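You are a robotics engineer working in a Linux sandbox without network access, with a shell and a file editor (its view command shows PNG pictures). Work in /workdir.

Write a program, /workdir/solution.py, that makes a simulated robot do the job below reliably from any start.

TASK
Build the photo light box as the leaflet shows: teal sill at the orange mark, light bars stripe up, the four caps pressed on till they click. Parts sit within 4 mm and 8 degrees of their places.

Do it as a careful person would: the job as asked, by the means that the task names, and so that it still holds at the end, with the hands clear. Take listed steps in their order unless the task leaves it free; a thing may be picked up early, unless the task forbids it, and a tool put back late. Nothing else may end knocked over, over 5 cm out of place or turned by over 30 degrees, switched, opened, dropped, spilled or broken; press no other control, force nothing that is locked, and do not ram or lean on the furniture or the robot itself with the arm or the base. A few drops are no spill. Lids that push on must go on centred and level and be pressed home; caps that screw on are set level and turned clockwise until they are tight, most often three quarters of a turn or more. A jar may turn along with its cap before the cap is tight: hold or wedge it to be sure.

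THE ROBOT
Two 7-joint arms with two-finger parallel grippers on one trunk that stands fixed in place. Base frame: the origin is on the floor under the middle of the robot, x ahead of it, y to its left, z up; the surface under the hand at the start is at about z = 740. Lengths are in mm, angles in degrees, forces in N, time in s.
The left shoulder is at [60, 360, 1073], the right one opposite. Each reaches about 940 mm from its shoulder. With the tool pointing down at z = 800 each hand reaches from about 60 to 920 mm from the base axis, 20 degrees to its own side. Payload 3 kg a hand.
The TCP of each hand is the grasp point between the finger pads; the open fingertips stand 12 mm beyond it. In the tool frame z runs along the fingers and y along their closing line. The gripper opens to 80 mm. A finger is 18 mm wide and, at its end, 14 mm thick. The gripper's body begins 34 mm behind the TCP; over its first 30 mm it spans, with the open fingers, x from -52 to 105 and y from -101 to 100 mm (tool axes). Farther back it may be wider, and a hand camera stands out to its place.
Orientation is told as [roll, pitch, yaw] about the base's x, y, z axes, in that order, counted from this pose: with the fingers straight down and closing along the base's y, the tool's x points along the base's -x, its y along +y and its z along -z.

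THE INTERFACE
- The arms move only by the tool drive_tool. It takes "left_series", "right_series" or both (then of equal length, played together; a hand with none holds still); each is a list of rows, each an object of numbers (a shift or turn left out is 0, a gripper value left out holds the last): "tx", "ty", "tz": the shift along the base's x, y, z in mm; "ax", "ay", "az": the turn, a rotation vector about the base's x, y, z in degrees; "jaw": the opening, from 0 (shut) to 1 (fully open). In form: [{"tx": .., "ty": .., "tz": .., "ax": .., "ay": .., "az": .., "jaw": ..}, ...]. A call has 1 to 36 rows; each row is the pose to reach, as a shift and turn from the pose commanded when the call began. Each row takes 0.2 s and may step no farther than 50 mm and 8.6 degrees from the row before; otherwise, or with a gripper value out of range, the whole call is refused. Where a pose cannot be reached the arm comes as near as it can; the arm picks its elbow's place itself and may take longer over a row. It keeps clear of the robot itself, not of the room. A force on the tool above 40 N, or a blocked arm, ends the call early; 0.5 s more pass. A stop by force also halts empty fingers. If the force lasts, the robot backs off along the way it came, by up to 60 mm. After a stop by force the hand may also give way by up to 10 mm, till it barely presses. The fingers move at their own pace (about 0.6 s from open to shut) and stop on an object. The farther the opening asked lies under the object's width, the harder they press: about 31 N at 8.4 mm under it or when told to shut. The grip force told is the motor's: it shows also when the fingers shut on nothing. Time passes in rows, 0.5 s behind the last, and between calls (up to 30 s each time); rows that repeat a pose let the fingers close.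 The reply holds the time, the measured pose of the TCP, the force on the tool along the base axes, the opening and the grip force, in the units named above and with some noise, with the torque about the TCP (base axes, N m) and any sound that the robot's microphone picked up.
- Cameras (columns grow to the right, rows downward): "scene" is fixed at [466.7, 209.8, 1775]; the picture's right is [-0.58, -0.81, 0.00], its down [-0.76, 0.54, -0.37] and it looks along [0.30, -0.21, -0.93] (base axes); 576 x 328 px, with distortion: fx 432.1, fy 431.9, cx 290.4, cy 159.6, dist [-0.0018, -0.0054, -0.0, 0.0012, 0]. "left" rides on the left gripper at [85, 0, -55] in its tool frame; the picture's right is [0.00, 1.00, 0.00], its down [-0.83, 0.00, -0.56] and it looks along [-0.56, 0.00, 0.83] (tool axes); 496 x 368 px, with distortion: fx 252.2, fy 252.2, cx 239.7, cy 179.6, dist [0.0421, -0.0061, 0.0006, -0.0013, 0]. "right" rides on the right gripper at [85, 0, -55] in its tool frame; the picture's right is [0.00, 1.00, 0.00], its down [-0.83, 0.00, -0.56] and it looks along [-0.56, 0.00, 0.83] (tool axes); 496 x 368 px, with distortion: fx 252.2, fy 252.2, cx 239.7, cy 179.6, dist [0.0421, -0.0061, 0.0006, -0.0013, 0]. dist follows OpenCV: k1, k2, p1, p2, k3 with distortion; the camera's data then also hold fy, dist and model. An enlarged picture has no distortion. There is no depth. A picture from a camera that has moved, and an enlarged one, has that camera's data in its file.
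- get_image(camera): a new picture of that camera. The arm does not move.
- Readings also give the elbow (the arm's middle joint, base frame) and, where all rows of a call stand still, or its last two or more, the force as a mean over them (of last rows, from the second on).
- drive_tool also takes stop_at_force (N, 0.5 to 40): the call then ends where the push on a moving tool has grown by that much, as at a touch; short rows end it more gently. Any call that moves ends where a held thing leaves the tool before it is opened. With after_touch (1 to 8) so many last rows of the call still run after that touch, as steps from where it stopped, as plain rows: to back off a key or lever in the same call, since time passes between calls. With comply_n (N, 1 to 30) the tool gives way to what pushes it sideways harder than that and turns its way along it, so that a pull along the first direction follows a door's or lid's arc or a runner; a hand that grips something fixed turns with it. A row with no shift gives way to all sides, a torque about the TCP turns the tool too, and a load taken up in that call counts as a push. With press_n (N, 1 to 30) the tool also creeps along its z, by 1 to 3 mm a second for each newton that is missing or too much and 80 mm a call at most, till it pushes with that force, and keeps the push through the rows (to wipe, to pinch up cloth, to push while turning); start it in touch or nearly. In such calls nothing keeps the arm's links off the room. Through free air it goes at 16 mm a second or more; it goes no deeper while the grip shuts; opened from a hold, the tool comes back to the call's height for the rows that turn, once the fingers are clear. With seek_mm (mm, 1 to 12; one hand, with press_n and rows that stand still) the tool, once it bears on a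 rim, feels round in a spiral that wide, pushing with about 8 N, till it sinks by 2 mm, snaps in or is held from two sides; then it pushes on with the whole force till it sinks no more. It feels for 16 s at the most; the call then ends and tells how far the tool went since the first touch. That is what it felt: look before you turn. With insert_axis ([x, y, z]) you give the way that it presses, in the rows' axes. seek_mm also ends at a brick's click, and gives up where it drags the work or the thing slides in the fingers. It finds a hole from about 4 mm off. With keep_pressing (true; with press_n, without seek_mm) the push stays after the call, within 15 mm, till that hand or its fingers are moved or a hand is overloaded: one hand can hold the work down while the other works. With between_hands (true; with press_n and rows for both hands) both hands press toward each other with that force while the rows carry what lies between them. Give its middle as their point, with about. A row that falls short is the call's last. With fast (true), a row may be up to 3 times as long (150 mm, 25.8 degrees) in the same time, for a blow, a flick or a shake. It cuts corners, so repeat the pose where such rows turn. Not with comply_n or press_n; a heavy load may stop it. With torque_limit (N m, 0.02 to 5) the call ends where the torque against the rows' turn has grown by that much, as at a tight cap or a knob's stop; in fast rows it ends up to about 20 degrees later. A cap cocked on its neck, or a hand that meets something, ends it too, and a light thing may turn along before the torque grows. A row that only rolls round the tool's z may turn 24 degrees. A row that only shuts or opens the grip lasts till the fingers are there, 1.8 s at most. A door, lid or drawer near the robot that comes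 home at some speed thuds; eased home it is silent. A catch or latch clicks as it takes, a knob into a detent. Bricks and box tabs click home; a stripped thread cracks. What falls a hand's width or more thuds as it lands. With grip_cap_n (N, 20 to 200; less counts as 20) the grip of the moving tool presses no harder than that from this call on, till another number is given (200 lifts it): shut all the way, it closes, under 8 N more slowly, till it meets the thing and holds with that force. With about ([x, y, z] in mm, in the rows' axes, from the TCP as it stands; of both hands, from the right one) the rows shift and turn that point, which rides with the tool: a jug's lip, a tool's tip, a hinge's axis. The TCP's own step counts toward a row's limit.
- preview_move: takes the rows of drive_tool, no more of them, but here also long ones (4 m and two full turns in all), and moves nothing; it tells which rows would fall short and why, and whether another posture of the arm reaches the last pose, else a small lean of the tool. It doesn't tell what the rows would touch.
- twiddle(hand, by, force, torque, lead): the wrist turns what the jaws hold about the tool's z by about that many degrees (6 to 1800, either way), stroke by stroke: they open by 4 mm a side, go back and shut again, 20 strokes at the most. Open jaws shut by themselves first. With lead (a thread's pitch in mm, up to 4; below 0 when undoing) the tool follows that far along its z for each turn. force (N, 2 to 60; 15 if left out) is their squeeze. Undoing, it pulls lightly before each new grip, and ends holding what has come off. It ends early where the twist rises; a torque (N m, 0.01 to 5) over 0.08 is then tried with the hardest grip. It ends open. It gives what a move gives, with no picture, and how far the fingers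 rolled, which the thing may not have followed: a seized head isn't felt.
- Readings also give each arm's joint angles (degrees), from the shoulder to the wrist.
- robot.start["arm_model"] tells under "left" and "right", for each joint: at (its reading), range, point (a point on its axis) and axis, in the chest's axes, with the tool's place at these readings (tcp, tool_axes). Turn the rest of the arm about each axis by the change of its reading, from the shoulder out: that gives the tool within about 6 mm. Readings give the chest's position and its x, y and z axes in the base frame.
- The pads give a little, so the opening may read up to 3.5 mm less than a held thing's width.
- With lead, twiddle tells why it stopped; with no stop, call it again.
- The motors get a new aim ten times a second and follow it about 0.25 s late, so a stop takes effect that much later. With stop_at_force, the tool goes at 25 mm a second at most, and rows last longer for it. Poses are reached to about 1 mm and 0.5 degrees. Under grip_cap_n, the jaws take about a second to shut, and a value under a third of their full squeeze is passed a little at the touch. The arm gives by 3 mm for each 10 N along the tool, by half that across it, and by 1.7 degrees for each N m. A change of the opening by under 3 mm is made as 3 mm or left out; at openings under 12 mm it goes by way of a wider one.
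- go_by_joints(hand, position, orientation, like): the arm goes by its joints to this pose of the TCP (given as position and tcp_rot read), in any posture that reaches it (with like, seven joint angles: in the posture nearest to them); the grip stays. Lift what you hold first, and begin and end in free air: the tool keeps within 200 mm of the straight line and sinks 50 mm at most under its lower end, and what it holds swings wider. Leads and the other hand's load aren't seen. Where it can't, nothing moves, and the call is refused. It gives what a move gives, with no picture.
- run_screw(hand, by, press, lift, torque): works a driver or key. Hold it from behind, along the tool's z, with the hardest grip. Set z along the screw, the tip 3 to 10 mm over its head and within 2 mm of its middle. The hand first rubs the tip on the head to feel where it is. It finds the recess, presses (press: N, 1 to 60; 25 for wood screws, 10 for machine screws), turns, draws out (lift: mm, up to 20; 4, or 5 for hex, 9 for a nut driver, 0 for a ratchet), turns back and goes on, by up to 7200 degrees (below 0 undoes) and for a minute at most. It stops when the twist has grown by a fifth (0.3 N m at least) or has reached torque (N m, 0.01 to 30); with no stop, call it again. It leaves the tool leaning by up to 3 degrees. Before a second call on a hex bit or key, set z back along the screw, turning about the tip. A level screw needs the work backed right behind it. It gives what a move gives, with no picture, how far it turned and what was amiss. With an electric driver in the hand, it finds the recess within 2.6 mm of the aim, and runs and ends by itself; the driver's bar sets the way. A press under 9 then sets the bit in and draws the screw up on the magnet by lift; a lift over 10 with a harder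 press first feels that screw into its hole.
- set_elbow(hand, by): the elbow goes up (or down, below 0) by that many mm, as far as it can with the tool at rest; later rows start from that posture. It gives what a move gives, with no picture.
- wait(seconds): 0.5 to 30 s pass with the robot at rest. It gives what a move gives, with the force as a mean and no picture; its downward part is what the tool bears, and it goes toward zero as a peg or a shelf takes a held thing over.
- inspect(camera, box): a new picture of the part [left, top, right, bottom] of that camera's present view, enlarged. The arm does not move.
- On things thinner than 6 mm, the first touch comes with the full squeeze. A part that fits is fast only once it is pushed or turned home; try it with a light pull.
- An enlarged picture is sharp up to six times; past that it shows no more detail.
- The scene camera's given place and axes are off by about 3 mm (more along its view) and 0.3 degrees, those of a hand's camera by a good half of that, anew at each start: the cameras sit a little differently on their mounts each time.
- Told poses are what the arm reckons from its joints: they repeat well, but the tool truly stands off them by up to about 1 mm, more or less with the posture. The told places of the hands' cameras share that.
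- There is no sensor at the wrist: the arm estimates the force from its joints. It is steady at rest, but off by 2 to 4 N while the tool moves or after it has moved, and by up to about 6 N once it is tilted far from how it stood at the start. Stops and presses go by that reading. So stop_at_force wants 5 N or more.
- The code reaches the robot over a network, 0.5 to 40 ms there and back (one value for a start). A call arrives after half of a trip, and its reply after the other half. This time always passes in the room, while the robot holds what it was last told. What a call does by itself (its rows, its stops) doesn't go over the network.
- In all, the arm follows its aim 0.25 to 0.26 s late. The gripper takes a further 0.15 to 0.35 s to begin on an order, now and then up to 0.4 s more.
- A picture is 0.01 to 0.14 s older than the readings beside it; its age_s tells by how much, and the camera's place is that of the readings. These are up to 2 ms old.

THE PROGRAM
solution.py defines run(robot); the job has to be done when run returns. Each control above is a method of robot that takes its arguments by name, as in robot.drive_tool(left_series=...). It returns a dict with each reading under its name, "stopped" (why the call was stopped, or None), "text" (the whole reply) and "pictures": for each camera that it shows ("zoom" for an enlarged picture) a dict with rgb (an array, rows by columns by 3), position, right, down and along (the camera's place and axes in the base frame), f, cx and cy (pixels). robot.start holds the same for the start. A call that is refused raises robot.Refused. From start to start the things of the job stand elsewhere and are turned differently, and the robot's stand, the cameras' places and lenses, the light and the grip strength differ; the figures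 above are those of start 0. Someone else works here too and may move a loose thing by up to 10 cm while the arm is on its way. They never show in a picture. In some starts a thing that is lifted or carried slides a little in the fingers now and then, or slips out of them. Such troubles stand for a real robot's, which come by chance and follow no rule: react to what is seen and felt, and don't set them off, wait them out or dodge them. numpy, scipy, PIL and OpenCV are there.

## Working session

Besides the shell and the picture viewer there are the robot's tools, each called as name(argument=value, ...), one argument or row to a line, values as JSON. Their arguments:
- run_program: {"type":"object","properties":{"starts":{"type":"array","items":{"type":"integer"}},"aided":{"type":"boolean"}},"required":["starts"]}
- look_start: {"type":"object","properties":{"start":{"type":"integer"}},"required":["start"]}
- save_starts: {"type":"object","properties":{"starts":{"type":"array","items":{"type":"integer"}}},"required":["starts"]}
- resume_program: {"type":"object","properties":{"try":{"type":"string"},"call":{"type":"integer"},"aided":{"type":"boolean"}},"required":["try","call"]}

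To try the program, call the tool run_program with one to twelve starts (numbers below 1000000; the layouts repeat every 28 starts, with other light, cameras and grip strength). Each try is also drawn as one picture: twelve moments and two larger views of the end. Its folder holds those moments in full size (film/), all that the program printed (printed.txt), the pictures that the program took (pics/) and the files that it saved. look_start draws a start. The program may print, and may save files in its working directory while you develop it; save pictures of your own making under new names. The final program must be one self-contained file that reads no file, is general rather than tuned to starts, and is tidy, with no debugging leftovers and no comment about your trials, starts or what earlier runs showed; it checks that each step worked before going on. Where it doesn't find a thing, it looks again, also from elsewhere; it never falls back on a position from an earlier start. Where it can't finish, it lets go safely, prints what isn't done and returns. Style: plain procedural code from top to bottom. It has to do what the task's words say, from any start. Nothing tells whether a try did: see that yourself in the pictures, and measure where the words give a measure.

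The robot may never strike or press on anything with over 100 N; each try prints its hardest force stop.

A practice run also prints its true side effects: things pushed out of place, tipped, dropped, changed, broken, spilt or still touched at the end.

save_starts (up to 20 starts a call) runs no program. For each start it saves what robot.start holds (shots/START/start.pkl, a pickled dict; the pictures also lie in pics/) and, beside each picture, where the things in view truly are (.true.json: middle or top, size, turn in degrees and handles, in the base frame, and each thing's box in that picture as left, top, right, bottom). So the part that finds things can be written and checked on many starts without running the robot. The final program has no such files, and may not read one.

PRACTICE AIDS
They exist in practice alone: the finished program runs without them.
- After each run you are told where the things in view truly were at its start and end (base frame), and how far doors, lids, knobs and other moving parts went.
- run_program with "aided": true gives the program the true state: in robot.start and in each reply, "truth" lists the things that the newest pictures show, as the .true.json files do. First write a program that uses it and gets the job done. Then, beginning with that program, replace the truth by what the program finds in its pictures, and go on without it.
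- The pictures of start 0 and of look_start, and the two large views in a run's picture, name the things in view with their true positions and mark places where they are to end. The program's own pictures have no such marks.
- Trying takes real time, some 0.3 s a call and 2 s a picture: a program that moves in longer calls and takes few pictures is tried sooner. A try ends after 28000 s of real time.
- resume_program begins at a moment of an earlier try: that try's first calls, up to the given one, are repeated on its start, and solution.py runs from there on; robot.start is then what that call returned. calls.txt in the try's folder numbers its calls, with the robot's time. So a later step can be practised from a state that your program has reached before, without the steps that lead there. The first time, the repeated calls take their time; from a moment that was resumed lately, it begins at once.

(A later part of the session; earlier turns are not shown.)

```bash
cd /workdir && cat src/g_build.py
```

```text
# ---------------------------------------------------------------- measuring a part from close by

def landmarks(part):
    """A few points on the part that a picture of it should show."""
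    if part.kind == "post" and part.place is not None:
        return put(part.at, corners([block(9, 9, (SHOULDER - 15, SHOULDER)), block(4, 4, (POST_LENGTH,) * 2)]))
    return put(part.at, corners(KINDS[part.kind].solids))


def look(hand, part, margin=8):
    return picture(hand, [part], landmarks(part), margin)


def measure(part, views, spread, search):
    """The part's pose from pictures of it, and the share of its edges that agree."""
    pivot = pose((0 if part.kind in SLABS else KINDS[part.kind].grip_height) * UP)
    return fit(views, KINDS[part.kind].outline, part.at, spread, search, pivot)


def near_tip(part):
    """The tip of the held part that is nearest to the hand's camera."""
    return max(KINDS[part.kind].tips, key=lambda tip: put(part.in_hand, tip)[0])


def upper_corner(part):
    return near_tip(part) + 2 * KINDS[part.kind].solids[0][1][2] * UP


def measure_in_hand(hand, swings=(0,)):
    """Finds how the held part sits between the pads: as before, or slid down and swung by about these angles."""
    part, kind, post = S.held, KINDS[S.held.kind], S.held.kind == "post"
    guesses = [raised(tool(hand) @ pose(PAD * UP, (0, swing, 0)) @ pose(-PAD * UP) @ part.in_hand, -slide)
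               for slide in ((1, 6, 12) if post else (2, 8)) for swing in swings]
    views = [picture(hand, [part], np.vstack([corners(moved(T, kind.solids)) for T in guesses]), 9)]
    if part.kind in SLABS:
        views.append(picture(hand, [part], put(guesses[0], [near_tip(part), upper_corner(part)]), 8))
    elif post:
        views.append(picture(hand, [part], np.array(guesses)[:, :3, 3], 22))
    elif part.kind == "roof":
        views.append(picture(hand, [part], corners(moved(guesses[0], kind.solids[1:])), 9))
    views = [dict(view, faint=post) for view in views]
    T, pivot = views[0]["tool"], inv(part.in_hand) @ pose(PAD * UP)
    pivot = pose(pivot[:3, 3], (0, 0, yaw_of(pivot)))
    spin = 1.5 if part.kind == "roof" else 0.3
    snug = (0.9, 0.3, 0.6, 0.4, 0.4, spin) if part.kind in SLABS else (0.3, 0.3, 0.3, 0.4, 0.4, spin)
    wide = (1, 0.4, 6, 0.4, 0.4 if part.kind in SLABS else 5, spin)
    at, support = fit(views, kind.outline, T @ part.in_hand, snug, snug, pivot)
    slid, better = max((fit(views, kind.outline, guess, wide, wide, pivot) for guess in guesses), key=lambda f: f[1])
    part.in_hand = inv(T) @ (slid if better > support + (0.04 if post else 0.1) else at)


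def follow_slide(hand, slides=(0,)):
    """Finds by which of these amounts the held plate has slid down, and tells whether it still hangs level.

    Its foot is hard to see over the box, so this goes by its upper corner or, where that does not show, its upper edge.
    """
    part, corner = S.held, upper_corner(S.held)
    poses = [raised(tool(hand) @ part.in_hand, -slide) for slide in slides]
    view = picture(hand, [part], np.array([put(T, corner) for T in poses]), 7)
    end = fixed([line(corner - (0, 1.2, 0), corner + (0, 1.2, 0), 20)])
    seen = np.minimum([fit([view], end, T, (0.4, 0.3, 0.4, 0, 0, 0))[1] for T in poses], 0.6)
    if seen.max() > 0.45:
        part.in_hand = inv(tool(hand)) @ poses[seen.argmax()]
        return True
    top = fixed([rectangle(69.45, 1.5, corner[2], (100, 20), 0.4)])
    view = picture(hand, [part], put(poses[0], [corner * (0.72, 1, 1)]), 11)
    at, support = fit([view], top, poses[0], (0.2, 0.3, 0.2, 0, 10, 0), (0, 0.5, 0, 0, 20, 0),
                      pose(put(inv(part.in_hand), PAD * UP)))
    return support > 0.4 and abs(turn_of(inv(poses[0]) @ at)[1]) < 6


def squared_up(in_hand, name):
    """How a part that stands so between the open pads will sit once they have shut on it."""
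    pads, across = pose(PAD * UP), in_hand[1, :3]
    is_round = KINDS[name].turns == 24 or name == "roof"
    flat_side = unit(across * ((1, 1, 0) if is_round else np.abs(across) == np.abs(across).max()))
    turn = np.degrees(np.cross(in_hand[:3, :3] @ flat_side, (0, 1, 0)))
    in_hand = pads @ pose(turn=turn) @ inv(pads) @ in_hand
    return pose((0, -(in_hand @ KINDS[name].solids[0][0])[1, 3], 0)) @ in_hand


# ---------------------------------------------------------------- taking a part and letting go of it

def close_in(hand, goal, out=UP):
    """Brings the open fingers round what they are to take; tells whether they got there."""
    follow(hand, [raised(goal, 45, out), raised(goal, 20, out)], 20)
    align(hand, raised(goal, 20, out), [PAD * UP], 0.6)
    stopped = shift(hand, goal[:3, 3] - tool(hand)[:3, 3], 4, stop_at_force=10)
    return not stopped or norm((goal - tool(hand))[:3, 3]) < 2.5


def reach_for(hand, part, reach, out, width):
    """Looks at the part from close by, twice, and brings the fingers round it."""
    if S.busy == hand and twisted(hand):
        park(hand)
    set_opening(hand, width)
    stand = raised(part.at @ reach, 60, out)
    travel(hand, viewpoint(hand, stand, landmarks(part), [part], part.at if part.kind in SLABS else None))
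    first = look(hand, part, 10)
    at, support = measure(part, [first], part.spread, part.spread)
    if support < 0.45:
        raise missing(part)
    part.at = at
    if not close_in(hand, at @ reach, out):
        raise missing(part)
    second, spread = look(hand, part), np.r_[1.5, 1.5, 1.5, part.spread[3:] / 6]
    if measure(part, [second], spread, spread)[1] < 0.3:
        raise missing(part)
    part.at = part.origin = measure(part, [first, second], spread, spread)[0]


def take(hand, part):
    """Shuts the fingers on the part between them and lifts it a little."""
    set_opening(hand, 0)
    part.in_hand = squared_up(inv(tool(hand)) @ part.at, part.kind)
    S.held = part
    if opening(hand) > thickness(part, part.in_hand) + 6 or not holding(hand) or shift(hand, 30 * UP, 4, stop_at_force=25):
        let_go(hand)
        raise missing(part)


def fetch(plan):
    hand, part = plan.hand, plan.part
    part.at = part.at @ plan.pick_turn
    reach_for(hand, part, grip_of(plan.way, plan.skew), way_out(part.at @ plan.way.pads), open_width(part.kind, plan.skew))
    take(hand, part)
    measure_in_hand(hand)


def let_go(hand):
    part, S.held = S.held, None
    part.at = tool(hand) @ part.in_hand
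    set_opening(hand, max(open_width(part.kind), opening(hand) + 8))


def lower(hand, depth, force):
    """Goes straight down by that much, slowly at both ends; tells whether something stopped it."""
    start = tool(hand)
    slow = np.arange(1, min(depth, 9), 1.0)
    end = np.arange(depth, max(depth - 7, slow.max(initial=0)), -1.0)[::-1]
    depths = np.r_[slow, np.arange(slow.max(initial=0) + 4, end.min(initial=depth), 4.0), end]
    return drive(hand, [raised(start, -d) for d in depths], stop_at_force=force)


def set_down(hand, at):
    """Sets the held part down at that pose, away from the box, and lets go of it."""
    part = S.held
    travel(hand, raised(at, 35) @ inv(part.in_hand))
    lower(hand, 38, 6)
    let_go(hand)
    part.origin, part.lost = at, True
    shift(hand, 70 * UP, 10)


def drag(plan):
    """Draws a part along under a fingertip."""
    hand, part = plan.hand, plan.part
    set_opening(hand, plan.opening)
    travel(hand, raised(plan.tool, 50))
    follow(hand, [raised(plan.tool, 12)], 15)
    part.lost = True
    if lower(hand, 22, 6):
        shift(hand, plan.by, 3, press_n=7, insert_axis=[0, 0, -1])
        part.at = part.origin = pose(plan.by) @ part.at
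    shift(hand, 60 * UP, 10)


def grip_afresh(plan):
    """Stands the held plate on a tray, lets it settle between the fingers and takes it as planned."""
    hand, part, reach = plan.hand, plan.part, grip_of(plan.way)
    spot, cost = free_spot(hand, part, [reach, inv(part.in_hand)], room=30)
    if not np.isfinite(cost):
        return
    travel(hand, raised(spot, 45) @ inv(part.in_hand))
    lower(hand, 50, 6)
    part.at, S.held = spot, None
    for _ in range(3):
        spot = part.at
        set_opening(hand, 11)
        follow(hand, [spot @ reach], 8)
        align(hand, spot @ reach, [PAD * UP], 1)
        set_opening(hand, 0)
        at, support = measure(part, [look(hand, part, 25)], (12, 1, 1, 0.5, 0.2, 0.5), (25, 1.5, 1, 0, 0, 0))
        part.at = spot @ pose(((inv(spot) @ at)[0, 3] * (support > 0.45), 0, 0))
        if norm((part.at - spot)[:3, 3]) < 3:
            break
    take(hand, part)
    measure_in_hand(hand)


# ---------------------------------------------------------------- getting a fallen plate or beam back

def meeting(giver, held, taken):
    """Where to hold a part for the other hand, so that both tools lean alike toward each other; and what it costs."""
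    at, a, b = np.eye(4), held[:3, 2], taken[:3, 2]
    at[:3, :3] = Rotation.align_vectors([unit(np.array([0.3, 0, -1])), (0, -SIDE[giver], 0)],
                                        [unit(a + b), unit(a - b)])[0].as_matrix()
    middle = np.r_[np.clip(S.base.at[0, 3], 450, 660), np.clip(S.held.origin[1, 3], -120, 120), TABLE + 310]
    at[:3, 3] = middle - put(at, (held + taken)[:3, 3] / 2)
    hand = PALM + finger_solids(50)
    gap = gaps(*arm_boxes(giver, (at @ held)[None], hand), moved(at @ taken, hand))[0]
    cost = strain(giver, (at @ held)[None], (0,))[0] + strain(other_hand(giver), (at @ taken)[None], (0,))[0]
    return at, cost - a @ b + (30 - gap) / 5 if gap > 8 else np.inf


def withdraw(hand):
    set_opening(hand, 45)
    shift(hand, -70 * tool(hand)[:3, 2], 12)
    park(hand)


def hand_over(grip):
    """Passes the held part to the other hand, which takes it with that grip."""
    giver, taker, part = S.busy, other_hand(S.busy), S.held
    held, width = inv(part.in_hand), thickness(part, inv(grip)) + 24
    travel(giver, meeting(giver, held, grip)[0] @ held)
    part.at = tool(giver) @ part.in_hand
    set_opening(taker, width)
    follow(taker, [max((part.at @ grip @ pose((0, 45 * s, -80)) for s in SIGNS), key=lambda T: T[2, 3] - T[0, 3])], 42)
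    rest()
    spread = (4, 1, 5, 1 if part.kind in SLABS else 8, 6, 1)
    at, support = fit([look(taker, part, 20)], KINDS[part.kind].outline, part.at, spread, spread, held @ pose(PAD * UP))
    part.at = at if support > 0.45 else part.at
    follow(taker, [part.at @ grip @ pose(-45 * UP)], 20)
    if not drive(taker, between(taker, tool(taker), part.at @ grip, 5), stop_at_force=14):
        set_opening(taker, 0)
    if opening(taker) > width - 12 or not holding(taker, inv(grip)):
        raise Trouble(f"the {taker} hand did not get hold of the {part.kind}")
    part.in_hand, S.busy = squared_up(inv(tool(taker)) @ part.at, part.kind), taker
    withdraw(giver)


def same_poses(name):
    """The turns of a plate or a beam that leave it as it was."""
    middle = KINDS[name].solids[0][0]
    turns = [(0, 0, 0), (0, 0, 180)] + [(180, 0, 0), (0, 180, 0)] * (name != "bar")
    return [middle @ pose(turn=turn) @ inv(middle) for turn in turns]


def turn_upright(hand):
    """Has the other hand hold the part by an end or a corner and roll it, and takes it back by its upper side."""
    part, half = S.held, KINDS[S.held.kind].solids[0][1]
    ends = [grip_of(SimpleNamespace(pads=frame @ pose((s * (length - 16), 0, height - 10 - 6 * abs(s))), lean=45 * s))
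            for frame, (length, width, height) in sides_of(part.kind) if width == half.min() and height == half.max()
            for s in (SIGNS if length > 20 else (0,))]
    upper = grip_of(SimpleNamespace(pads=pose(KINDS[part.kind].grip_height * UP), lean=0))
    options = list(product(ends, [turn @ upper for turn in same_poses(part.kind)]))
    costs = [meeting(hand, inv(part.in_hand), end)[1] + meeting(other_hand(hand), end, grip)[1] for end, grip in options]
    if not np.isfinite(min(costs)):
        raise Trouble(f"the hands cannot turn the {part.kind} over")
    for grip in options[np.argmin(costs)]:
        hand_over(grip)


def salvage(plan):
    """Takes a plate or a beam as it lies and gets it upright between the fingers."""
    hand, part, way = plan.hand, plan.part, plan.way
    reach_for(hand, part, grip_of(way), way_out(part.at @ way.pads), way.opening)
    if way.rise > 2:
        set_opening(hand, 0)
        shift(hand, way.rise * UP, 2, stop_at_force=25)
        pads = way.edge @ pose((PAD_TIP - way.depth - 2) * UP)
        part.at = tool(hand) @ inv(grip_of(SimpleNamespace(pads=pads, lean=way.lean)))
    take(hand, part)
    if not way.upright:
        turn_upright(hand)
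    part.in_hand = max((part.in_hand @ turn for turn in same_poses(part.kind)), key=lambda T: np.trace(T @ DOWN))
    part.at = tool(hand) @ part.in_hand
    if part.kind in SLABS:
        S.plan = plan.then
        grip_afresh(S.plan)
    else:
        plan.spot = free_spot(hand, part, [inv(part.in_hand)])[0]


# ---------------------------------------------------------------- the base

def arms_at_roof():
    """For each hand, the boxes of its arm in all the ways in which it reaches the roof."""
    arms = []
    for hand in S.hands:
        tools = np.array([loose("roof")[0].at @ flat((0, 0, 0), yaw) @ grip_of(way)
                          for way in ways_to_hold(hand, "roof") for yaw in (0, 180)])
        arms.append(arm_boxes(hand, tools[np.isfinite(strain(hand, tools, (0,)))], PALM))
    return arms


def working_spot():
    """Where between the trays the hands reach the base well, and the finished box does not bar the way to the roof."""
    room = part_solids([S.base]) + [solid for name, tray in S.trays.items()
                                    for solid in moved(tray, [block(TRAYS[name]["x"], TRAYS[name]["y"], (-8, 20))])]
    shifts = put(S.bench, [(x, y, 0) for x in range(-200, 151, 5) for y in range(-100, 101, 5)]) - S.bench[:3, 3]
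    cost = 0.02 * norm(shifts) ** 2
    for name, weight in (("rail", 2), ("bar", 1)):
        away = S.base.at[:3, 3] + shifts - S.shoulder[nearest_hand(tray_middle(name))]
        cost += weight * np.maximum(norm(away[:, :2]) - 690, 0) ** 2
    arms, best = arms_at_roof(), None
    for by in shifts[np.argsort(cost)]:
        at, way = pose(by) @ S.base.at, np.array([[pose(t * by + 16 * UP) @ S.base.at] for t in (0.3, 0.6, 1)])
        along = put(inv(S.bench) @ at, corners([block(95, 95, 0)]))[:, 0]
        if not by.any() or (gaps(way, np.array([[95.0, 95, 16]]), room).min() > 12
                            and along.min() > S.front - 20 and along.max() < S.back + 15):
            best = at if best is None else best
            if any((gaps(*arm, moved(at, [block(88, 88, (0, 172))])) > 12).any() for arm in arms):
                return at
    return best


def measure_base(hand, turn=3):
    """Measures the base anew; gives its pose as this hand sees it from where it stands."""
    at, support = measure(S.base, [look(hand, S.base)], (2, 2, 1.5, 0.3, 0.3, 0.5), (6, 6, 2, 0, 0, turn))
    if support < 0.4:
        raise missing(S.base)
    S.base.at = flat(at[:3, 3], yaw_of(at))
    return at


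def draw_base_near():
    """Slides the bare base by its peg to where both hands can work on it."""
    way = (working_spot() - S.base.at)[:3, 3]
    if norm(way) < 15:
        return
    hand = nearest_hand(S.base.at[:3, 3])
    ways = ways_to_hold(hand, "base")
    facing = flat((0, 0, 0), heading(hand, S.base.at[:3, 3]) - yaw_of(S.base.at))
    tools = np.array([facing @ grip_of(way) for way in ways])
    cost = strain(hand, S.base.at @ tools, (0, 60)) + crowding(hand, S.base, S.base.at @ tools, (0,))
    if not np.isfinite(cost.min()):
        return
    reach = tools[(cost + [way.cost for way in ways]).argmin()]
    set_opening(hand, 26)
    travel(hand, raised(S.base.at @ reach, 90))
    measure_base(hand)
    if not close_in(hand, S.base.at @ reach):
        raise missing(S.base)
    set_opening(hand, 0)
    if opening(hand) < 5:
        raise missing(S.base)
    shift(hand, 3 * UP, 2)
    start = tool(hand)[:3, 3]
    for _ in range(4):
        if not shift(hand, start + way - tool(hand)[:3, 3], 2.5, stop_at_force=16):
            break
    S.base.at = pose((tool(hand)[:3, 3] - start) * (1, 1, 0)) @ S.base.at
    set_opening(hand, 26)
    shift(hand, 120 * UP, 25)
    rest()
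    measure_base(hand, turn=10)


# ---------------------------------------------------------------- putting a part in its place

NUDGES = [(0, 0, 0), (0, 0, 0), (0.8, 0.6, 0), (-0.8, -0.6, 0), (0.8, -0.6, 0), (-0.8, 0.6, 0)]


def measure_placed(hand, parts, near):
    """Measures parts of the box anew, from two sides."""
    points, views = np.vstack([landmarks(part) for part in parts]), []
    for shun in (False, True):
        travel(hand, viewpoint(hand, near, points, parts, shun=tool(hand) if shun else None))
        rest()
        views.append([look(hand, part) for part in parts])
    for part, both in zip(parts, zip(*views)):
        at, support = measure(part, both, (2, 2, 1.5, 0.5, 0.5, 1), (4, 4, 2, 0, 0, 1.5 * (part.kind in BEAMS)))
        if support < 0.3:
            raise missing(S.base)
        part.at = at


def measure_opening(hand):
    """Looks at the rails and bars between which the roof is to go."""
    over = drawn_in(hand, flat(S.base.at[:3, 3], heading(hand, S.base.at[:3, 3])) @ pose((-30, 0, 290)) @ DOWN)
    travel(hand, over)
    set_opening(hand, 80)
    measure_placed(hand, placed(*BEAMS), over)


def find_place(hand, name, place, hover):
    """Looks at what the part is to meet and gives its place in the room."""
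    if name == "roof":
        beams = placed(*BEAMS)
        errors = [inv(S.base.at @ beam.place) @ beam.at for beam in beams]
        off = sum(error[1, 3] * beam.at[:3, 1] for error, beam in zip(errors, beams)) / 2
        return pose(off * (1, 1, 0)) @ S.base.at @ flat((0, 0, 0), np.mean([yaw_of(e) for e in errors])) @ place
    if name in ("plinth", "post"):
        rim = put(S.base.at @ pose(place[:3, 3] * (1, 1, 0)), SOCKET_EDGES[:, :3] - (PITCH, PITCH, 0))
        rim = rim if name == "post" else put(S.base.at, all_round(SOCKET_EDGES)[::4, :3])
        travel(hand, viewpoint(hand, hover, rim, [S.base]))
        rest()
        base = measure_base(hand)
        if name == "plinth":
            return S.base.at @ place
        guess = base @ pose((place[0, 3] - PITCH, place[1, 3] - PITCH, 0))
        at, support = fit([picture(hand, [S.base], rim, 12)], fixed([SOCKET_EDGES]), guess, (1.5, 1.5, 0, 0, 0, 0),
                          (2, 2, 0, 0, 0, 0))
        mouth = put(at if support > 0.6 else guess, (PITCH, PITCH, DECK))
        return flat(mouth - SOCKET_DEPTH * UP, yaw_of(base @ place))
    posts = [min(placed("post"), key=lambda post: norm(post.place[:2, 3] - tip[:2]))
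             for tip in put(place, KINDS[name].tips)]
    measure_placed(hand, posts, hover)
    seen = np.array([put(post.at, SHOULDER * UP) for post in posts])
    meant = np.array([put(S.base.at @ post.place, SHOULDER * UP) for post in posts])
    a, b = meant - meant.mean(0), seen - seen.mean(0)
    turn = np.degrees(np.arctan2(np.cross(a, b)[:, 2].sum(), dot(a[:, :2], b[:, :2]).sum()))
    return flat(seen.mean(0), turn) @ pose(-meant.mean(0)) @ S.base.at @ place


def heights_over(hand, target):
    """How high the held part's tips still are over their places."""
    return put(inv(target) @ tool(hand) @ S.held.in_hand, KINDS[S.held.kind].tips)[:, 2]


def press_cap(hand, target):
    """Pushes on till the cap is heard to snap, or bears a firm push at its full depth."""
    before = S.now[hand + "_force"][2]
    for _ in range(14):
        if any("snap" in sound or "click" in sound for sound in S.heard):
            return True
        if S.now[hand + "_force"][2] - min(before, 0) > 28 or drive(hand, [raised(tool(hand), -1.5)] * 2):
            break
    return heights_over(hand, target).mean() < 0.3


def insert(plan, target):
    """Lowers the held part from over its place into it; tells whether it went all the way."""
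    hand, part, name = plan.hand, plan.part, plan.part.kind
    if name in SLABS and not follow_slide(hand, np.arange(0, 18, 1.5)) and plan.tries < 3:
        return False
    tips = put(part.in_hand, KINDS[name].tips)
    if name in SLABS:
        align(hand, raised(target, ENTRY[name] + 32) @ inv(part.in_hand), tips, 0.5)
        if lower(hand, 28, 7):
            return False
    align(hand, raised(target, ENTRY[name] + 4) @ inv(part.in_hand), tips, 0.3)
    if name in SLABS:
        lower(hand, 19, 8)
        if plan.tries < 4 and not follow_slide(hand):
            return False
    S.heard = []
    for force in (8, 13):
        lower(hand, heights_over(hand, target).mean() + (0 if plan.fall else 3) - plan.fall, force)
        if not plan.fall + 2.5 < heights_over(hand, target).mean() < ENTRY[name] - (1 if name == "cap" else 3):
            break
    if name == "cap":
        if heights_over(hand, target).mean() > 4.5:
            act("drive_tool", **{hand + "_series": [{}] * 2}, press_n=12, seek_mm=3, insert_axis=[0, 0, -1])
        return heights_over(hand, target).mean() < 4.5 and press_cap(hand, target)
    return heights_over(hand, target).mean() < plan.fall + (15 if name in SLABS else dict(post=18, roof=2.5).get(name, 4))


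def in_place(hand, part):
    """Whether a part that was let go is seen where it belongs, from here or from farther off."""
    for again in (False, True):
        if again:
            travel(hand, viewpoint(hand, raised(tool(hand), 30), landmarks(part), [part],
                                   part.at if part.kind in SLABS else None))
        rest()
        at, support = measure(part, [look(hand, part)], (2, 2, 2, 1, 1, 1), (2, 2, 4, 1, 1, 1))
        if support > 0.38 and norm(put(inv(part.at) @ at, KINDS[part.kind].tips) - KINDS[part.kind].tips).max() < 4 + 3 * again:
            return True
    return False


def seat(plan):
    hand, part, name = plan.hand, plan.part, plan.part.kind
    hover = raised(S.base.at @ plan.place, hover_height(name)) @ inv(part.in_hand)
    target = find_place(hand, name, plan.place, hover)
    aim = target @ pose(NUDGES[plan.tries % len(NUDGES)])
    aside = (0.3, -0.3)[plan.tries % 2] * (S.base.at - aim)[:3, 3] * (1, 1, 0) * (name == "post")
    travel(hand, drawn_in(hand, pose(aside) @ raised(aim, hover_height(name)) @ inv(part.in_hand)))
    if name not in SLABS:
        measure_in_hand(hand, (0, -8, 8) if plan.tries else (0,))
    plan.tries += 1
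    if not insert(plan, aim):
        shift(hand, (hover_height(name) - heights_over(hand, target).mean()) * UP, 8)
        if name in SLABS:
            grip_afresh(plan)
        elif plan.tries == 4:
            set_down(hand, free_spot(hand, part, [inv(part.in_hand)])[0])
        raise Trouble(f"the {name} did not go in")
    let_go(hand)
    part.at, part.place = target, plan.place
    shift(hand, 70 * UP, 15)
    if not in_place(hand, part):
        part.place = None
        raise missing(part)
```

```bash
cd /workdir && cat src/e_look.py src/e_lost.py
```

```text
# ---------------------------------------------------------------- looking

MOUNT = pose((85, 0, -55), (0, -33.82, 0)) @ flat((0, 0, 0), 90)       # a hand's camera in the tool frame
FINGER_EDGES = np.vstack([rows for s in SIGNS for rows in (
    line((9, s * 9.45, -4.5), (9, s * 9.45, 7.5), 12), line((9, s * 3, 9.5), (9, s * 9.5, 9.5), 6),
    line((-9, s * 3, -5.6), (-9, s * 9, -5.6), 6), line((9, s * 3, -5.6), (9, s * 9, -5.6), 6))])
ON_TABLE = np.array([1.0, 1, 0, 0, 0, 1])


def as_view(shot):
    eye = pose(shot["position"])
    eye[:3, :3] = Rotation.from_matrix(np.c_[shot["right"], shot["down"], shot["along"]]).as_matrix()
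    return dict(image=shot["rgb"].astype(np.float32), eye=eye, f=shot["f"], cx=shot["cx"], cy=shot["cy"],
                dist=shot.get("dist"))


def foreseen(hand, T):
    """The view that the hand's camera has at that tool pose."""
    return dict(S.lens[hand], eye=T @ S.mount[hand])


def cover(hand, T, subjects):
    """All that may hide the subjects from the hand's camera at that tool pose."""
    load = [] if any(part is S.held for part in subjects) else carried(hand)
    return S.holders + part_solids(subjects) + moved(T, finger_solids(opening(hand)) + load)


def picture(hand, subjects, points=None, margin=0.0):
    """A new picture of some parts, enlarged as far as these points and a margin about them allow."""
    view = foreseen(hand, tool(hand))
    size = np.array(view["image"].shape[1::-1])
    low, high = np.zeros(2), size * 1.0
    if points is not None:
        pixels = project(view, points)
        border = margin * view["f"] / norm(points - view["eye"][:3, 3])[:, None]
        low, high = np.clip((pixels - border).min(0), 0, size), np.clip((pixels + border).max(0), 0, size)
    half = size / 2 * np.clip(((high - low) / size).max(), 1 / 6, 1)
    if half[0] > 0.45 * size[0]:
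        view = as_view(act("get_image", camera=hand)["pictures"][hand])
    else:
        middle = np.clip((low + high) / 2, half, size - half)
        box = [int(v) for v in np.r_[middle - half, middle + half].round()]
        view = as_view(act("inspect", camera=hand, box=box)["pictures"]["zoom"])
    T = view["eye"] @ inv(MOUNT)
    T[:3, 3] = S.now[hand + "_position"]
    return dict(view, tool=T, eye=T @ S.mount[hand], opening=opening(hand), cover=cover(hand, T, subjects))


def corners(solids, grow=0.0):
    signs = np.array([(i, j, k) for i in SIGNS for j in SIGNS for k in SIGNS])
    return np.vstack([put(at, signs * (half + grow)) for at, half, _ in solids])


def viewpoint(hand, near, points, subjects, slab=None, shun=None):
    """A tool pose near the given one and turned alike, from which most of the points are to be seen.

    slab: the pose of a thin plate that must not be seen edge on; shun: a pose to keep well aside from.
    """
    steps = (0, -30, 30, -60, 60, -100, 100)
    shifts = np.array([(x, y, z) for x in steps for y in steps for z in (0, 25, 50, 90)], float)
    shifts = shifts[np.argsort(norm(shifts), kind="stable")]
    poses = np.array([pose(s + S.attempt % 3 * np.array([-8, 8, 12])) @ near for s in shifts])
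    usable = in_reach(hand, poses, 2) & (clearance(hand, poses, opening(hand), carried(hand)) > 10)
    if slab is not None:
        usable &= np.abs((inv(slab) @ poses @ S.mount[hand])[:, 1, 3]) > 25
    if shun is not None:
        ray = unit(points.mean(0) - (shun @ S.mount[hand])[:3, 3])
        usable &= norm(np.cross(poses[:, :3, 3] - shun[:3, 3], ray)) > 55
    best, most = None, -np.inf
    for T, length in zip(poses[usable], norm(shifts[usable])):
        if 1 - length / 400 < most:
            break
        view = foreseen(hand, T)
        seen = inside(view, project(view, points), 18)
        seen[seen] = ~hidden(view["eye"][:3, 3], points[seen], cover(hand, T, subjects), 1.5)
        if seen.mean() - length / 400 > most:
            best, most = T, seen.mean() - length / 400
    if best is None:
        raise Trouble(f"the {hand} hand has no place to look from")
    return best


def nearest_hand(point):
    return min(S.hands, key=lambda hand: norm(point - S.shoulder[hand]))


def heading(hand, point):
    return np.degrees(np.arctan2(*(point - S.shoulder[hand])[1::-1]))


def overlook(point, turn, back=110, height=340):
    """Takes a hand, turned by that much, to where it sees the table about a point from well above."""
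    hand = S.busy if S.held else nearest_hand(point)
    facing = flat(point * (1, 1, 0), heading(hand, point) - turn * SIDE[hand])
    travel(hand, drawn_in(hand, facing @ pose((-back, 0, TABLE + height)) @ DOWN))
    if opening(hand) < 75 and not S.held:
        set_opening(hand, 80)
    rest()
    return hand


# ---------------------------------------------------------------- finding the things

def colour_mask(view, name, gain=1.0):
    """Where the picture has the colour of that kind of part; a gain over 1 makes up for glare."""
    image = cv2.GaussianBlur(view["image"], (0, 0), 0.7)
    bright = image[image.min(2) >= np.percentile(image.min(2), 97)].mean(0)
    hue, strength, light = cv2.split(cv2.cvtColor(image * (bright.mean() / bright).astype(np.float32) / 255,
                                                  cv2.COLOR_RGB2HSV))
    light, strength = light / (bright.mean() / 255), gain * strength
    return dict(base=(hue > 12) & (hue < 36) & (strength > 0.64) & (light > 0.45),
                rail=(hue > 188) & (hue < 232) & (strength > 0.36) & (light > 0.6 - 0.45 * (strength - 0.36)),
                bar=(hue > 43) & (hue < 70) & (strength > 0.42) & (light > 0.45),
                backdrop=(light < 0.33) & (hue > 150), diffuser=(strength < 0.14) & (light > 0.58),
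                sill=(hue > 160) & (hue < 192) & (strength > 0.45),
                cap=(((hue < 9) & (strength > 0.45)) | ((hue > 338) & (strength > 0.27))) & (light > 0.2),
                plinth=(hue > 212) & (hue < 250) & (strength > 0.4) & (light < 0.65),
                roof=(strength < 0.14) & (light > 0.66))[name].astype(np.uint8)


def on_plane(view, pixels, z):
    lens = np.array([[view["f"], 0, view["cx"]], [0, view["f"], view["cy"]], [0, 0, 1]])
    dist = None if view["dist"] is None else np.array(view["dist"], float)
    rays = cv2.undistortPoints(np.array(pixels, float).reshape(-1, 1, 2), lens, dist)[:, 0]
    rays = np.c_[rays, np.ones(len(rays))] @ view["eye"][:3, :3].T
    return view["eye"][:3, 3] + rays * ((z - view["eye"][2, 3]) / np.minimum(rays[:, 2:], -1e-3))


# The patch of colour that gives a part away: its height on the part and the ranges of its length and width.
PATCHES = dict(base=(DECK, (85, 120), (3, 45)), rail=(8, (150, 195), (14, 42)), bar=(10, (66, 95), (2, 14)),
               sill=(20, (115, 170), (1, 50)), cap=(9, (12, 36), (9, 27)), plinth=(22, (36, 68), (32, 60)),
               roof=(8, (150, 190), (108, 145)))
TILTS = dict(plinth=15, roof=3)         # how such a part leans where it lies over a tray's edge


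def patches(view, name):
    """Rough poses for the parts of a kind, from the patches of their colour."""
    height, lengths, widths = PATCHES[name]
    found = []
    for gain in (1, 1.2, 1.45, 1.75, 0.85):
        for contour in cv2.findContours(colour_mask(view, name, gain), cv2.RETR_LIST, cv2.CHAIN_APPROX_NONE)[0]:
            if len(contour) < 10:
                continue
            points = on_plane(view, contour, KINDS[name].rest + height)[:, :2]
            middle, (length, width), yaw = cv2.minAreaRect(points.astype(np.float32))
            if width > length:
                length, width, yaw = width, length, yaw + 90
            at = flat((*middle, KINDS[name].rest), yaw)
            poses = [at @ flat((0, s * (87 + width / 2), 0), s * 90) for s in SIGNS] if name == "base" else [at]
            if lengths[0] < length < lengths[1] and widths[0] < width < widths[1]:
                found += [T for T in poses if all(norm((T - other)[:3, 3]) > 6 for other in found)]
    return found


def marked(view, at):
    """Whether the base, if it stands at that pose, is more orange where its mark should be than beside it."""
    pixels = project(view, put(at, [[(x, y, DECK) for y in range(-45, 46, 5)] for x in (-91, -83)]))
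    warmth = sample(view["image"], pixels) @ (1, 0, -1)
    return np.median((warmth[0] - warmth[1]) * inside(view, pixels[0], 1)) > 15


def sightings(hand, view, name):
    """The poses at which the picture shows parts of a kind, the clearest first."""
    found = []
    for guess in patches(view, name):
        if hidden(view["eye"][:3, 3], guess[None, :3, 3], S.leaflet, 0)[0]:
            continue
        close = picture(hand, S.parts, corners(moved(guess, KINDS[name].solids)), 15)
        top = pose(PATCHES[name][0] * UP)
        search = np.array([8, 8, 0, 0, 0, 4 * (KINDS[name].turns < 24)])
        at, support = fit([close], KINDS[name].outline, guess, search + (0, 0, 2, 0, 0, 0), search)
        for yaw in range(0, 360, 45) if name in TILTS and support < 0.82 else ():
            tilted = guess @ top @ pose(-2 * UP, put(flat((0, 0, 0), yaw), (TILTS[name], 0, 0))) @ inv(top)
            search = np.array([5, 5, 2, TILTS[name] / 3, TILTS[name] / 3, search[5]])
            other, better = fit([close], KINDS[name].outline, tilted, search, search, top)
            if better > support:
                at, support = other, better
        if support > 0.5 and (name != "base" or marked(close, at)):
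            found.append((support, at))
    found = [at for _, at in sorted(found, key=lambda f: -f[0])]
    return [at for k, at in enumerate(found) if all(norm((at - other)[:2, 3]) > 12 for other in found[:k])]


def tray_outline(name):
    (x0, x1), (y0, y1) = TRAYS[name]["x"], TRAYS[name]["y"]
    return fixed([rectangle((x1 - x0) / 2 - 6, (y1 - y0) / 2 - 6, 0, (40, 40), 6, ((x0 + x1) / 2, (y0 + y1) / 2))])


def find_tray(hand, view, name):
    """A tray's pose, from the two parts in its first rests and from its rim."""
    beams = sorted(sightings(hand, view, name)[:2], key=lambda at: norm(at[:2, 3]))
    guesses = []
    for at in beams:
        at = flat((*at[:2, 3], FELT), yaw_of(at) + 90)
        at = at if at[:2, 0] @ at[:2, 3] > 0 else at @ flat((0, 0, 0), 180)
        guesses += [at @ pose((-x, -y, 0)) for _, x, y in TRAYS[name]["holds"][:2]]
    agreed = [a for a in guesses[:2] for b in guesses[2:] if norm(a[:3, 3] - b[:3, 3]) < 12]
    fits = [fit([view], tray_outline(name), guess, 2 * ON_TABLE, 3 * ON_TABLE) for guess in agreed or guesses]
    tray, support = max(fits, key=lambda f: f[1], default=(None, 0))
    return tray if agreed or support > 0.55 else None


def add_part(name, at, lost=False):
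    """Enters a part; its spread tells how far it may lie from where it is thought to be."""
    tilt, height = dict(plinth=(6, 3), roof=(3, 3)).get(name, (0.2, 0.4))
    spread = (6, 4, 0.4, 4.5, 0.2, 1.5) if name in SLABS else (6, 6, height, tilt, tilt, 1.5 * (KINDS[name].turns < 24))
    part = SimpleNamespace(kind=name, at=at, origin=at, spread=np.array(spread), lost=lost, in_hand=None, place=None)
    S.parts.append(part)
    return part


def add_tray(name, tray):
    """Enters a tray, its holders and the parts to be expected in them."""
    S.trays[name] = tray
    S.furniture += moved(tray, [block(TRAYS[name]["x"], TRAYS[name]["y"], (-8, 0.5))])
    for held, x, y in TRAYS[name]["holds"]:
        at = tray @ flat((x, y, 0), 90)
        S.holders += moved(at, holder_solids(held))
        S.furniture += moved(at, holder_solids(held))
        add_part(held, raised(at, KINDS[held].rest - FELT + S.base.at[2, 3] - TABLE))


def missing(part):
    part.lost = True
    return Trouble(f"the {part.kind} is not where it was")


def placed(*names):
    return [part for part in S.parts if part.kind in names and part.place is not None]


def loose(name):
    return [part for part in S.parts if part.kind == name and part.place is None]


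def tray_middle(name):
    return put(S.trays[name], (np.mean(TRAYS[name]["x"]), np.mean(TRAYS[name]["y"]), 0))


def survey():
    """Finds the base and the two trays, and from them where the leaflet stands."""
    for bearing in (20, -20, 50, -50, 0, 35, -35, 70, -70):
        hand = overlook(put(flat((0, 0, TABLE), bearing), (760, 0, 0)), 25 * S.attempt)
        view = picture(hand, S.parts)
        for name in TRAYS:
            tray = None if name in S.trays else find_tray(hand, view, name)
            if tray is not None:
                S.trays[name] = tray
        for at in sightings(hand, view, "base")[:1] if S.base is None else ():
            S.base = add_part("base", at)
        if S.base and len(S.trays) == 2:
            break
    else:
        raise Trouble("the base and the two trays were not all found")
    forward = unit(sum(tray[:3, 0] for tray in S.trays.values()))
    S.bench = flat((0, 0, TABLE), np.degrees(np.arctan2(forward[1], forward[0])))
    rims = put(inv(S.bench), corners([solid for name, tray in S.trays.items() for solid in moved(
        tray, [block(TRAYS[name]["x"], TRAYS[name]["y"], 0)])]))
    S.front, S.back = rims[:, 0].min(), rims[:, 0].max()
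    leaflet = S.bench @ pose((S.back + 10, 0, 0), (0, 28, 0))
    S.furniture += moved(leaflet, [block((0, 100), 900, (0, 340))])
    S.leaflet = moved(leaflet, [block((50, 100), 900, (0, 340))])
    S.hands = [hand for hand in HANDS if norm((S.base.at[:3, 3] - S.shoulder[hand])[:2]) < 900
               or any(hand == nearest_hand(tray_middle(name)) for name in TRAYS)]


def take_stock(name):
    """Looks at a tray once more, for its exact place and for the parts that lie loose on it."""
    wanted = TRAYS[name]["loose"]
    for turn in (0, 90, 45):
        hand = overlook(tray_middle(name), turn)
        view = picture(hand, S.parts)
        if not loose(name):
            tray = find_tray(hand, view, name)
            add_tray(name, S.trays[name] if tray is None else tray)
        for lying, count in wanted.items():
            for at in sightings(hand, view, lying) if len(loose(lying)) < count else ():
                if len(loose(lying)) < count and all(norm(part.at[:2, 3] - at[:2, 3]) > 14 for part in loose(lying)):
                    add_part(lying, at if lying in TILTS else flat((*at[:2, 3], S.base.at[2, 3] + 8), yaw_of(at)))
        if all(len(loose(lying)) == count for lying, count in wanted.items()):
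            return
    for lying, count in wanted.items():
        while len(loose(lying)) < count:
            add_part(lying, pose(tray_middle(name)), lost=True)


def calibrate(hand):
    """Finds how the hand's camera sits, from its own fingers and from the base seen from three sides."""
    looks = []
    for turn in (160, 80, 0):
        facing = flat(S.base.at[:3, 3], heading(hand, S.base.at[:3, 3]) - turn * SIDE[hand])
        travel(hand, drawn_in(hand, facing @ pose((-35, 0, 255)) @ DOWN))
        set_opening(hand, 80)
        view = picture(hand, [S.base], corners(moved(S.base.at, [block(95, 95, (DECK, DECK))])), 6)
        at, support = fit([view], KINDS["base"].outline, S.base.at, (8, 8, 6, 0.5, 0.5, 3), (10, 10, 5, 0, 0, 2))
        if support < 0.5 or any(norm(at[:2, 3] - T[:2, 3]) > 16 for _, _, T in looks):
            raise missing(S.base)
        looks.append((view, KINDS["base"].outline, at))
    rows = FINGER_EDGES + np.sign(FINGER_EDGES) * (0, opening(hand) / 2, 0, 0, 0, 0)
    views = [dict(picture(hand, [], put(tool(hand), rows[s * rows[:, 1] > 0, :3]), 8), cover=[]) for s in SIGNS]
    at, support = fit(views, fixed([rows]), views[0]["tool"], (4, 4, 4, 0.4, 0.4, 0.4), (5, 5, 5, 0, 0, 0))
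    looks += [(view, fixed([rows]), at) for view in views if support > 0.4]
    matches = []
    for index, (view, outline, at) in enumerate(looks):
        points = edge_points(view, outline, at)
        offset, clear = nearest_edges(points, 0.4)
        matches.append((view, points["rows"], points["pixels"] + offset[:, None] * points["across"], points["across"],
                        np.sqrt(clear) / max(points["scale"] / 4, 1), index < 3))

    def misfit(x):
        base = flat((*looks[2][2][:2, 3], TABLE), yaw_of(looks[2][2])) @ pose(x[6:9], x[9:12])
        errors = [x / np.r_[3, 3, 3, 0.3, 0.3, 0.3, 9, 9, 1.5, 0.2, 0.2, 3, np.full(9, 0.2)]]
        for index, (view, rows, pixels, across, weight, on_base) in enumerate(matches):
            at = pose(x[12 + 3 * index:15 + 3 * index]) @ base if on_base else view["tool"]
            seen = project(dict(view, eye=view["tool"] @ MOUNT @ pose(x[:3], x[3:6])), put(at, rows[:, :3]))
            error = dot(seen - pixels, across)[:, 0] * weight
            errors.append(error / np.sqrt(1 + np.abs(error)))
        return np.concatenate(errors), base

    x = least_squares(lambda x: misfit(x)[0], np.zeros(21)).x
    S.mount[hand] = MOUNT @ pose(x[:3], x[3:6])
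    base = misfit(x)[1]
    S.base.at = flat(base[:3, 3], yaw_of(base))


# ---------------------------------------------------------------- finding a part again, however it lies

LOOK_ALIKE = [("diffuser", "roof", "base"), ("backdrop", "bar", "plinth"), ("post",) + SLABS + BEAMS]
OVER = pose(turn=(180, 0, 0))
# Parts that are known by a patch on one face: the patch's colour and its shape.
MARKS = dict(plinth=[("plinth", drum(24, (21.9, 22)))],
             bar=[("bar", block(40, 3, (9.9, 10))), ("diffuser", block(58, 6, (0, 0.1)))])


def region_of(view, solid):
    region = np.zeros(view["image"].shape[:2], np.uint8)
    cv2.fillConvexPoly(region, cv2.convexHull(project(view, corners([solid], 2)).round().astype(np.int32)), 1)
    return region > 0


def evidence(view, part, colour):
    """For each pixel, how much it speaks for the part. A post is known by its streaks, any other by a colour."""
    if colour in view:
        return view[colour]
    scale = view["f"] / (view["eye"][2, 3] - TABLE)
    if part.kind == "post":
        gx, gy = (slope.mean(2) for slope in slopes(view, 0.7))
        signs = np.dstack([gx * gx - gy * gy, 2 * gx * gy]) / (gx * gx + gy * gy + 25 ** 2)[..., None]
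    else:
        signs = 2 * colour_mask(view, colour).astype(np.float32) - 1
        spot = put(inv(S.bench), on_plane(view, np.indices(signs.shape[::-1]).T, TABLE))[:, 0].reshape(signs.shape)
        signs[(spot < S.front - 70) | (spot > S.back + 60)] = 0
    alike = next((names for names in LOOK_ALIKE if colour in names[:3]), ()) + (part.kind, "post")
    for other in S.parts:
        for solid in moved(other.at, KINDS[other.kind].solids) if not other.lost else ():
            region = region_of(view, solid)
            if other.kind in alike:
                signs[region] = 0
            elif part.kind != "post":
                signs[region] = np.maximum(signs[region], -0.15)
    for solid in moved(view["tool"], finger_solids(view["opening"])):
        signs[region_of(view, solid)] = 0
    signs[[0, -1]] = signs[:, [0, -1]] = 0
    view[colour] = cv2.GaussianBlur(signs, (0, 0), (2.0 if part.kind == "post" else 1.0) * scale)
    return view[colour]


def skin(solid, count):
    """Points spread evenly over a solid about its middle, and their normals."""
    _, half, is_round = solid
    spots = 2 * ((np.arange(count)[:, None] * (0.8192, 0.6710, 0.5497) + 0.37) % 1) - 1
    axis = np.searchsorted(np.cumsum(1 / half) / (1 / half).sum(), (np.arange(count) + 0.5) / count)
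    normals = np.eye(3)[axis] * np.sign(spots)
    spots = np.where(normals != 0, normals, spots)
    if is_round:
        spots[:, :2] = unit(spots[:, :2]) * np.abs(spots[:, :2]).max(1, keepdims=True)
        normals[axis < 2] = spots[axis < 2] * (1, 1, 0)
    return spots * half, normals


def agreement(view, signs, name, mark, poses):
    """From -1 to 1, how well the evidence agrees with a solid of the part at each of these poses of its middle."""
    middles, turns = poses[:, :3, 3], poses[:, :3, :3]
    ray = unit(view["eye"][:3, 3] - middles)
    if name == "post":
        axis = middles[:, None] + np.linspace(-58, 58, 10)[:, None] * turns[:, None, :, 2]
        side = np.cross(ray, turns[:, :, 2])
        x, y = unit(np.diff(project(view, axis[:, [0, -1]]), axis=1)).transpose(2, 0, 1)
        streaks = [dot(sample(signs, project(view, axis + offset * unit(side)[:, None])),
                       np.dstack([y * y - x * x, -2 * x * y])).mean((1, 2)) for offset in (-8, -3, 3, 8)]
        return (np.min(streaks, 0) + np.mean(streaks, 0) / 3) * np.minimum(4 * norm(side), 1)
    points, normals = skin(mark, 150)
    offset = (mark[0] - KINDS[name].solids[0][0])[:3, 3]
    facing = np.maximum(ray[:, None] @ turns @ normals.T, 0)[:, 0] * (normals @ offset >= 0)
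    seen = sample(signs, project(view, middles[:, None] + (points + offset) @ turns.transpose(0, 2, 1)))
    return (facing * seen).sum(1) / np.sqrt(facing.sum(1) * 75 + 1)


def rough_poses(part, views, near, radius, colour, mark):
    """Some poses, within a radius of a point, at which the part explains the pictures well."""
    random = np.random.default_rng(0)
    at, half, is_round = KINDS[part.kind].solids[0]
    signs = [evidence(view, part, colour) for view in views]
    room, found, many = S.furniture[:-1] + part_solids([part]), [], 12000
    tries = np.tile(np.eye(4), (many, 1, 1))
    tilts = np.radians(random.choice([0, 0, 0, 0, 20, 45, 70, 80, 90, 90, 90], many))
    tries[:, :3, :3] = Rotation.from_euler("ZXZ", np.c_[random.uniform(0, 7, many), tilts,
                                                        random.integers(0, 4, many) * np.pi / 2]).as_matrix()
    tries = tries @ OVER if mark[0][2, 3] < at[2, 3] else tries
    heights = TABLE + np.abs(tries[:, 2, :3]) @ half + random.exponential(22, many)
    for k, view in enumerate(views):
        odds = norm(signs[k]) ** 2 if part.kind == "post" else np.maximum(signs[k], 0)
        pixels = np.c_[np.nonzero(odds + 1)[::-1]]
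        odds = (odds.ravel().astype(float) + 1e-6) * (norm(on_plane(view, pixels, heights.mean()) - near) < 2 * radius + 200)
        picks = pixels[random.choice(len(odds), len(heights[k::len(views)]), p=odds / odds.sum())]
        tries[k::len(views), :3, 3] = on_plane(view, picks, heights[k::len(views), None])

    def shape(poses):
        return poses[:, :3, :3] * half @ poses[:, :3, :3].transpose(0, 2, 1)

    def merit(poses):
        score = np.mean([agreement(view, s, part.kind, mark, poses) for view, s in zip(views, signs)], 0)
        score -= 0.05 * (norm((poses[:, :3, 3] - near)[:, :2]) / radius) ** 4
        for other in found:
            apart, unlike = norm(poses[:, :3, 3] - other[:3, 3]), norm(norm(shape(poses) - shape(other[None])))
            score -= apart < half.max() if is_round else apart + unlike < half.max() / 2
        best = np.argsort(-score)[:400]
        gap = gaps(poses[best, None], half[None] * (0.8 if is_round else 1), room)
        return best[np.argsort(0.01 * np.maximum(np.abs(gap) - 4, 0) - score[best])]

    for _ in range(2 if is_round or part.kind in MARKS else 3):
        poses = tries
        for size in 0.78 ** np.arange(14):
            best = merit(poses)[:int(15 + 120 * size)]
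            noise = random.normal(size=(1200, 6)) * random.uniform(0.2, 1.3, (1200, 1)) * size
            noise[:len(best)] = 0
            poses = poses[np.resize(best, 1200)]
            poses[:, :3, 3] += noise[:, :3] * (3 + half.max() / 10)
            poses[:, :3, :3] = poses[:, :3, :3] @ Rotation.from_rotvec(noise[:, 3:] * 0.25).as_matrix()
        found.append(poses[0])
    return [T @ inv(at) for T in found]


def ways_to_lie(name, at):
    """Poses that are hard to tell from this one by colour alone."""
    middle, _, is_round = KINDS[name].solids[0]
    centre = at @ middle
    level = pose(centre[:3, 3])
    level[:3, :3] = np.c_[centre[:3, 0], unit(np.cross(UP, centre[:3, 0])), np.zeros(3)]
    level[:3, 2] = np.cross(level[:3, 0], level[:3, 1])
    poses = [centre, centre @ OVER]
    if is_round:
        level = pose(centre[:3, 3])
        poses += [level, level @ OVER] + [level @ flat((0, 0, 0), yaw) @ pose(turn=(0, 90, 0)) for yaw in range(0, 360, 45)]
    elif name in BEAMS + ("sill",):
        poses += [level @ pose(turn=(roll, 0, 0)) for roll in range(-90, 270, 30)]
    elif name == "post":
        poses = [T @ pose(z * UP) for T in poses for z in (-12, -4, 4, 12)]
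        if abs(centre[2, 2]) > 0.7:
            poses += [pose((*centre[:2, 3], z)) @ middle for z in (FELT - 4, TABLE + DECK)]
        poses = [T @ flat((0, 0, 0), yaw) for T in poses for yaw in (0, 45)]
    lowest = dict(post=-0.7, bar=-2, cap=-2, plinth=-2).get(name, -0.01)
    return [T @ inv(middle) for T in poses if T[2, 2] > lowest]


def marks_of(name):
    return MARKS.get(name, [(name, KINDS[name].solids[0])])


def telltale(part, views, at):
    """How well that shows which tells this pose from like ones: a post's pin, any other part's colours."""
    if part.kind == "post":
        return fit(views, pin_outline, at, np.full(6, 0.3))[1]
    middle = (at @ KINDS[part.kind].solids[0][0])[None]
    return np.mean([agreement(view, evidence(view, part, colour), part.kind, mark, middle)[0]
                    for view in views for colour, mark in marks_of(part.kind)])


def best_fit(part, views, guess):
    """The best fit of the part near a guess, in a pose that none of its like takes up; and its merit."""
    kind = KINDS[part.kind]
    middle, half, is_round = kind.solids[0]
    search = np.r_[4, 4, 4, np.minimum(np.degrees(4 / np.sqrt(half @ half - half ** 2)), 20)]
    search[5] *= kind.turns < 24
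    fits = [fit(views, kind.outline, T, search, search, middle) for T in ways_to_lie(part.kind, guess)]
    others = part_solids([other for other in S.parts if other.kind != part.kind])
    room = gaps(np.array([[T @ middle] for T, _ in fits]), half[None] * (0.7 if is_round else 1), S.furniture[:1] + others)
    return max(((T, (support + 0.3 * telltale(part, views, T)) * (gap > -4)) for (T, support), gap in zip(fits, room)),
               key=lambda f: f[1])


def looks_at(point, subjects, margin, turns):
    """For each set of points, pictures of it from the sides that these turns of the hand give."""
    views = []
    for turn in turns:
        hand = overlook(point, turn + 10 * (S.attempt % 2))
        views.append([picture(hand, [], points, margin) for points in subjects])
    return list(zip(*views))


def find_again(part):
    """Looks for a lost part, first about its last place, then on the trays and between them."""
    kind, part.lost = KINDS[part.kind], True
    spots = sorted([tray_middle(name) for name in TRAYS] + [S.base.at[:3, 3]], key=lambda s: norm(s - part.at[:3, 3]))
    found = []
    for near, radius in [(np.r_[part.at[:2, 3], TABLE], 130)] + [(spot, 220) for spot in spots]:
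        views, = looks_at(near, [near + ring(radius, 0, 12)[:, :3]], 20, (0, 70, 140))
        guesses = [best_fit(part, views, T)[0] for colour, mark in marks_of(part.kind)
                   for T in rough_poses(part, views, near, radius, colour, mark)]
        if norm(part.origin[:2, 3] - near[:2]) < radius:
            guesses.append(best_fit(part, views, part.origin)[0])
        closer = looks_at(near, [corners(moved(T, kind.solids)) for T in guesses], 15, (140, 70, 0))
        found += [best_fit(part, views, T) for views, T in zip(closer, guesses)]
        at, merit = max(found, key=lambda f: f[1])
        if merit > 0.55:
            break
    if merit < 0.42:
        raise Trouble(f"the {part.kind} was not found")
    part.at, part.lost, part.spread = at, False, np.array([3, 3, 2, 2, 2, 2.0 * (kind.turns < 24)])


def find_base_again():
    """Looks for the base after it has been moved; what stands on it has gone along."""
    for turn in (0, 45, 90, 135):
        hand = overlook(S.base.at[:3, 3], turn)
        for at in sightings(hand, picture(hand, S.parts), "base")[:1]:
            at = flat((*at[:2, 3], S.base.at[2, 3]), yaw_of(at))
            for part in placed(*KINDS):
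                part.at = at @ inv(S.base.at) @ part.at
            S.base.at, S.base.lost = at, False
            return
    raise Trouble("the base was not found")
```

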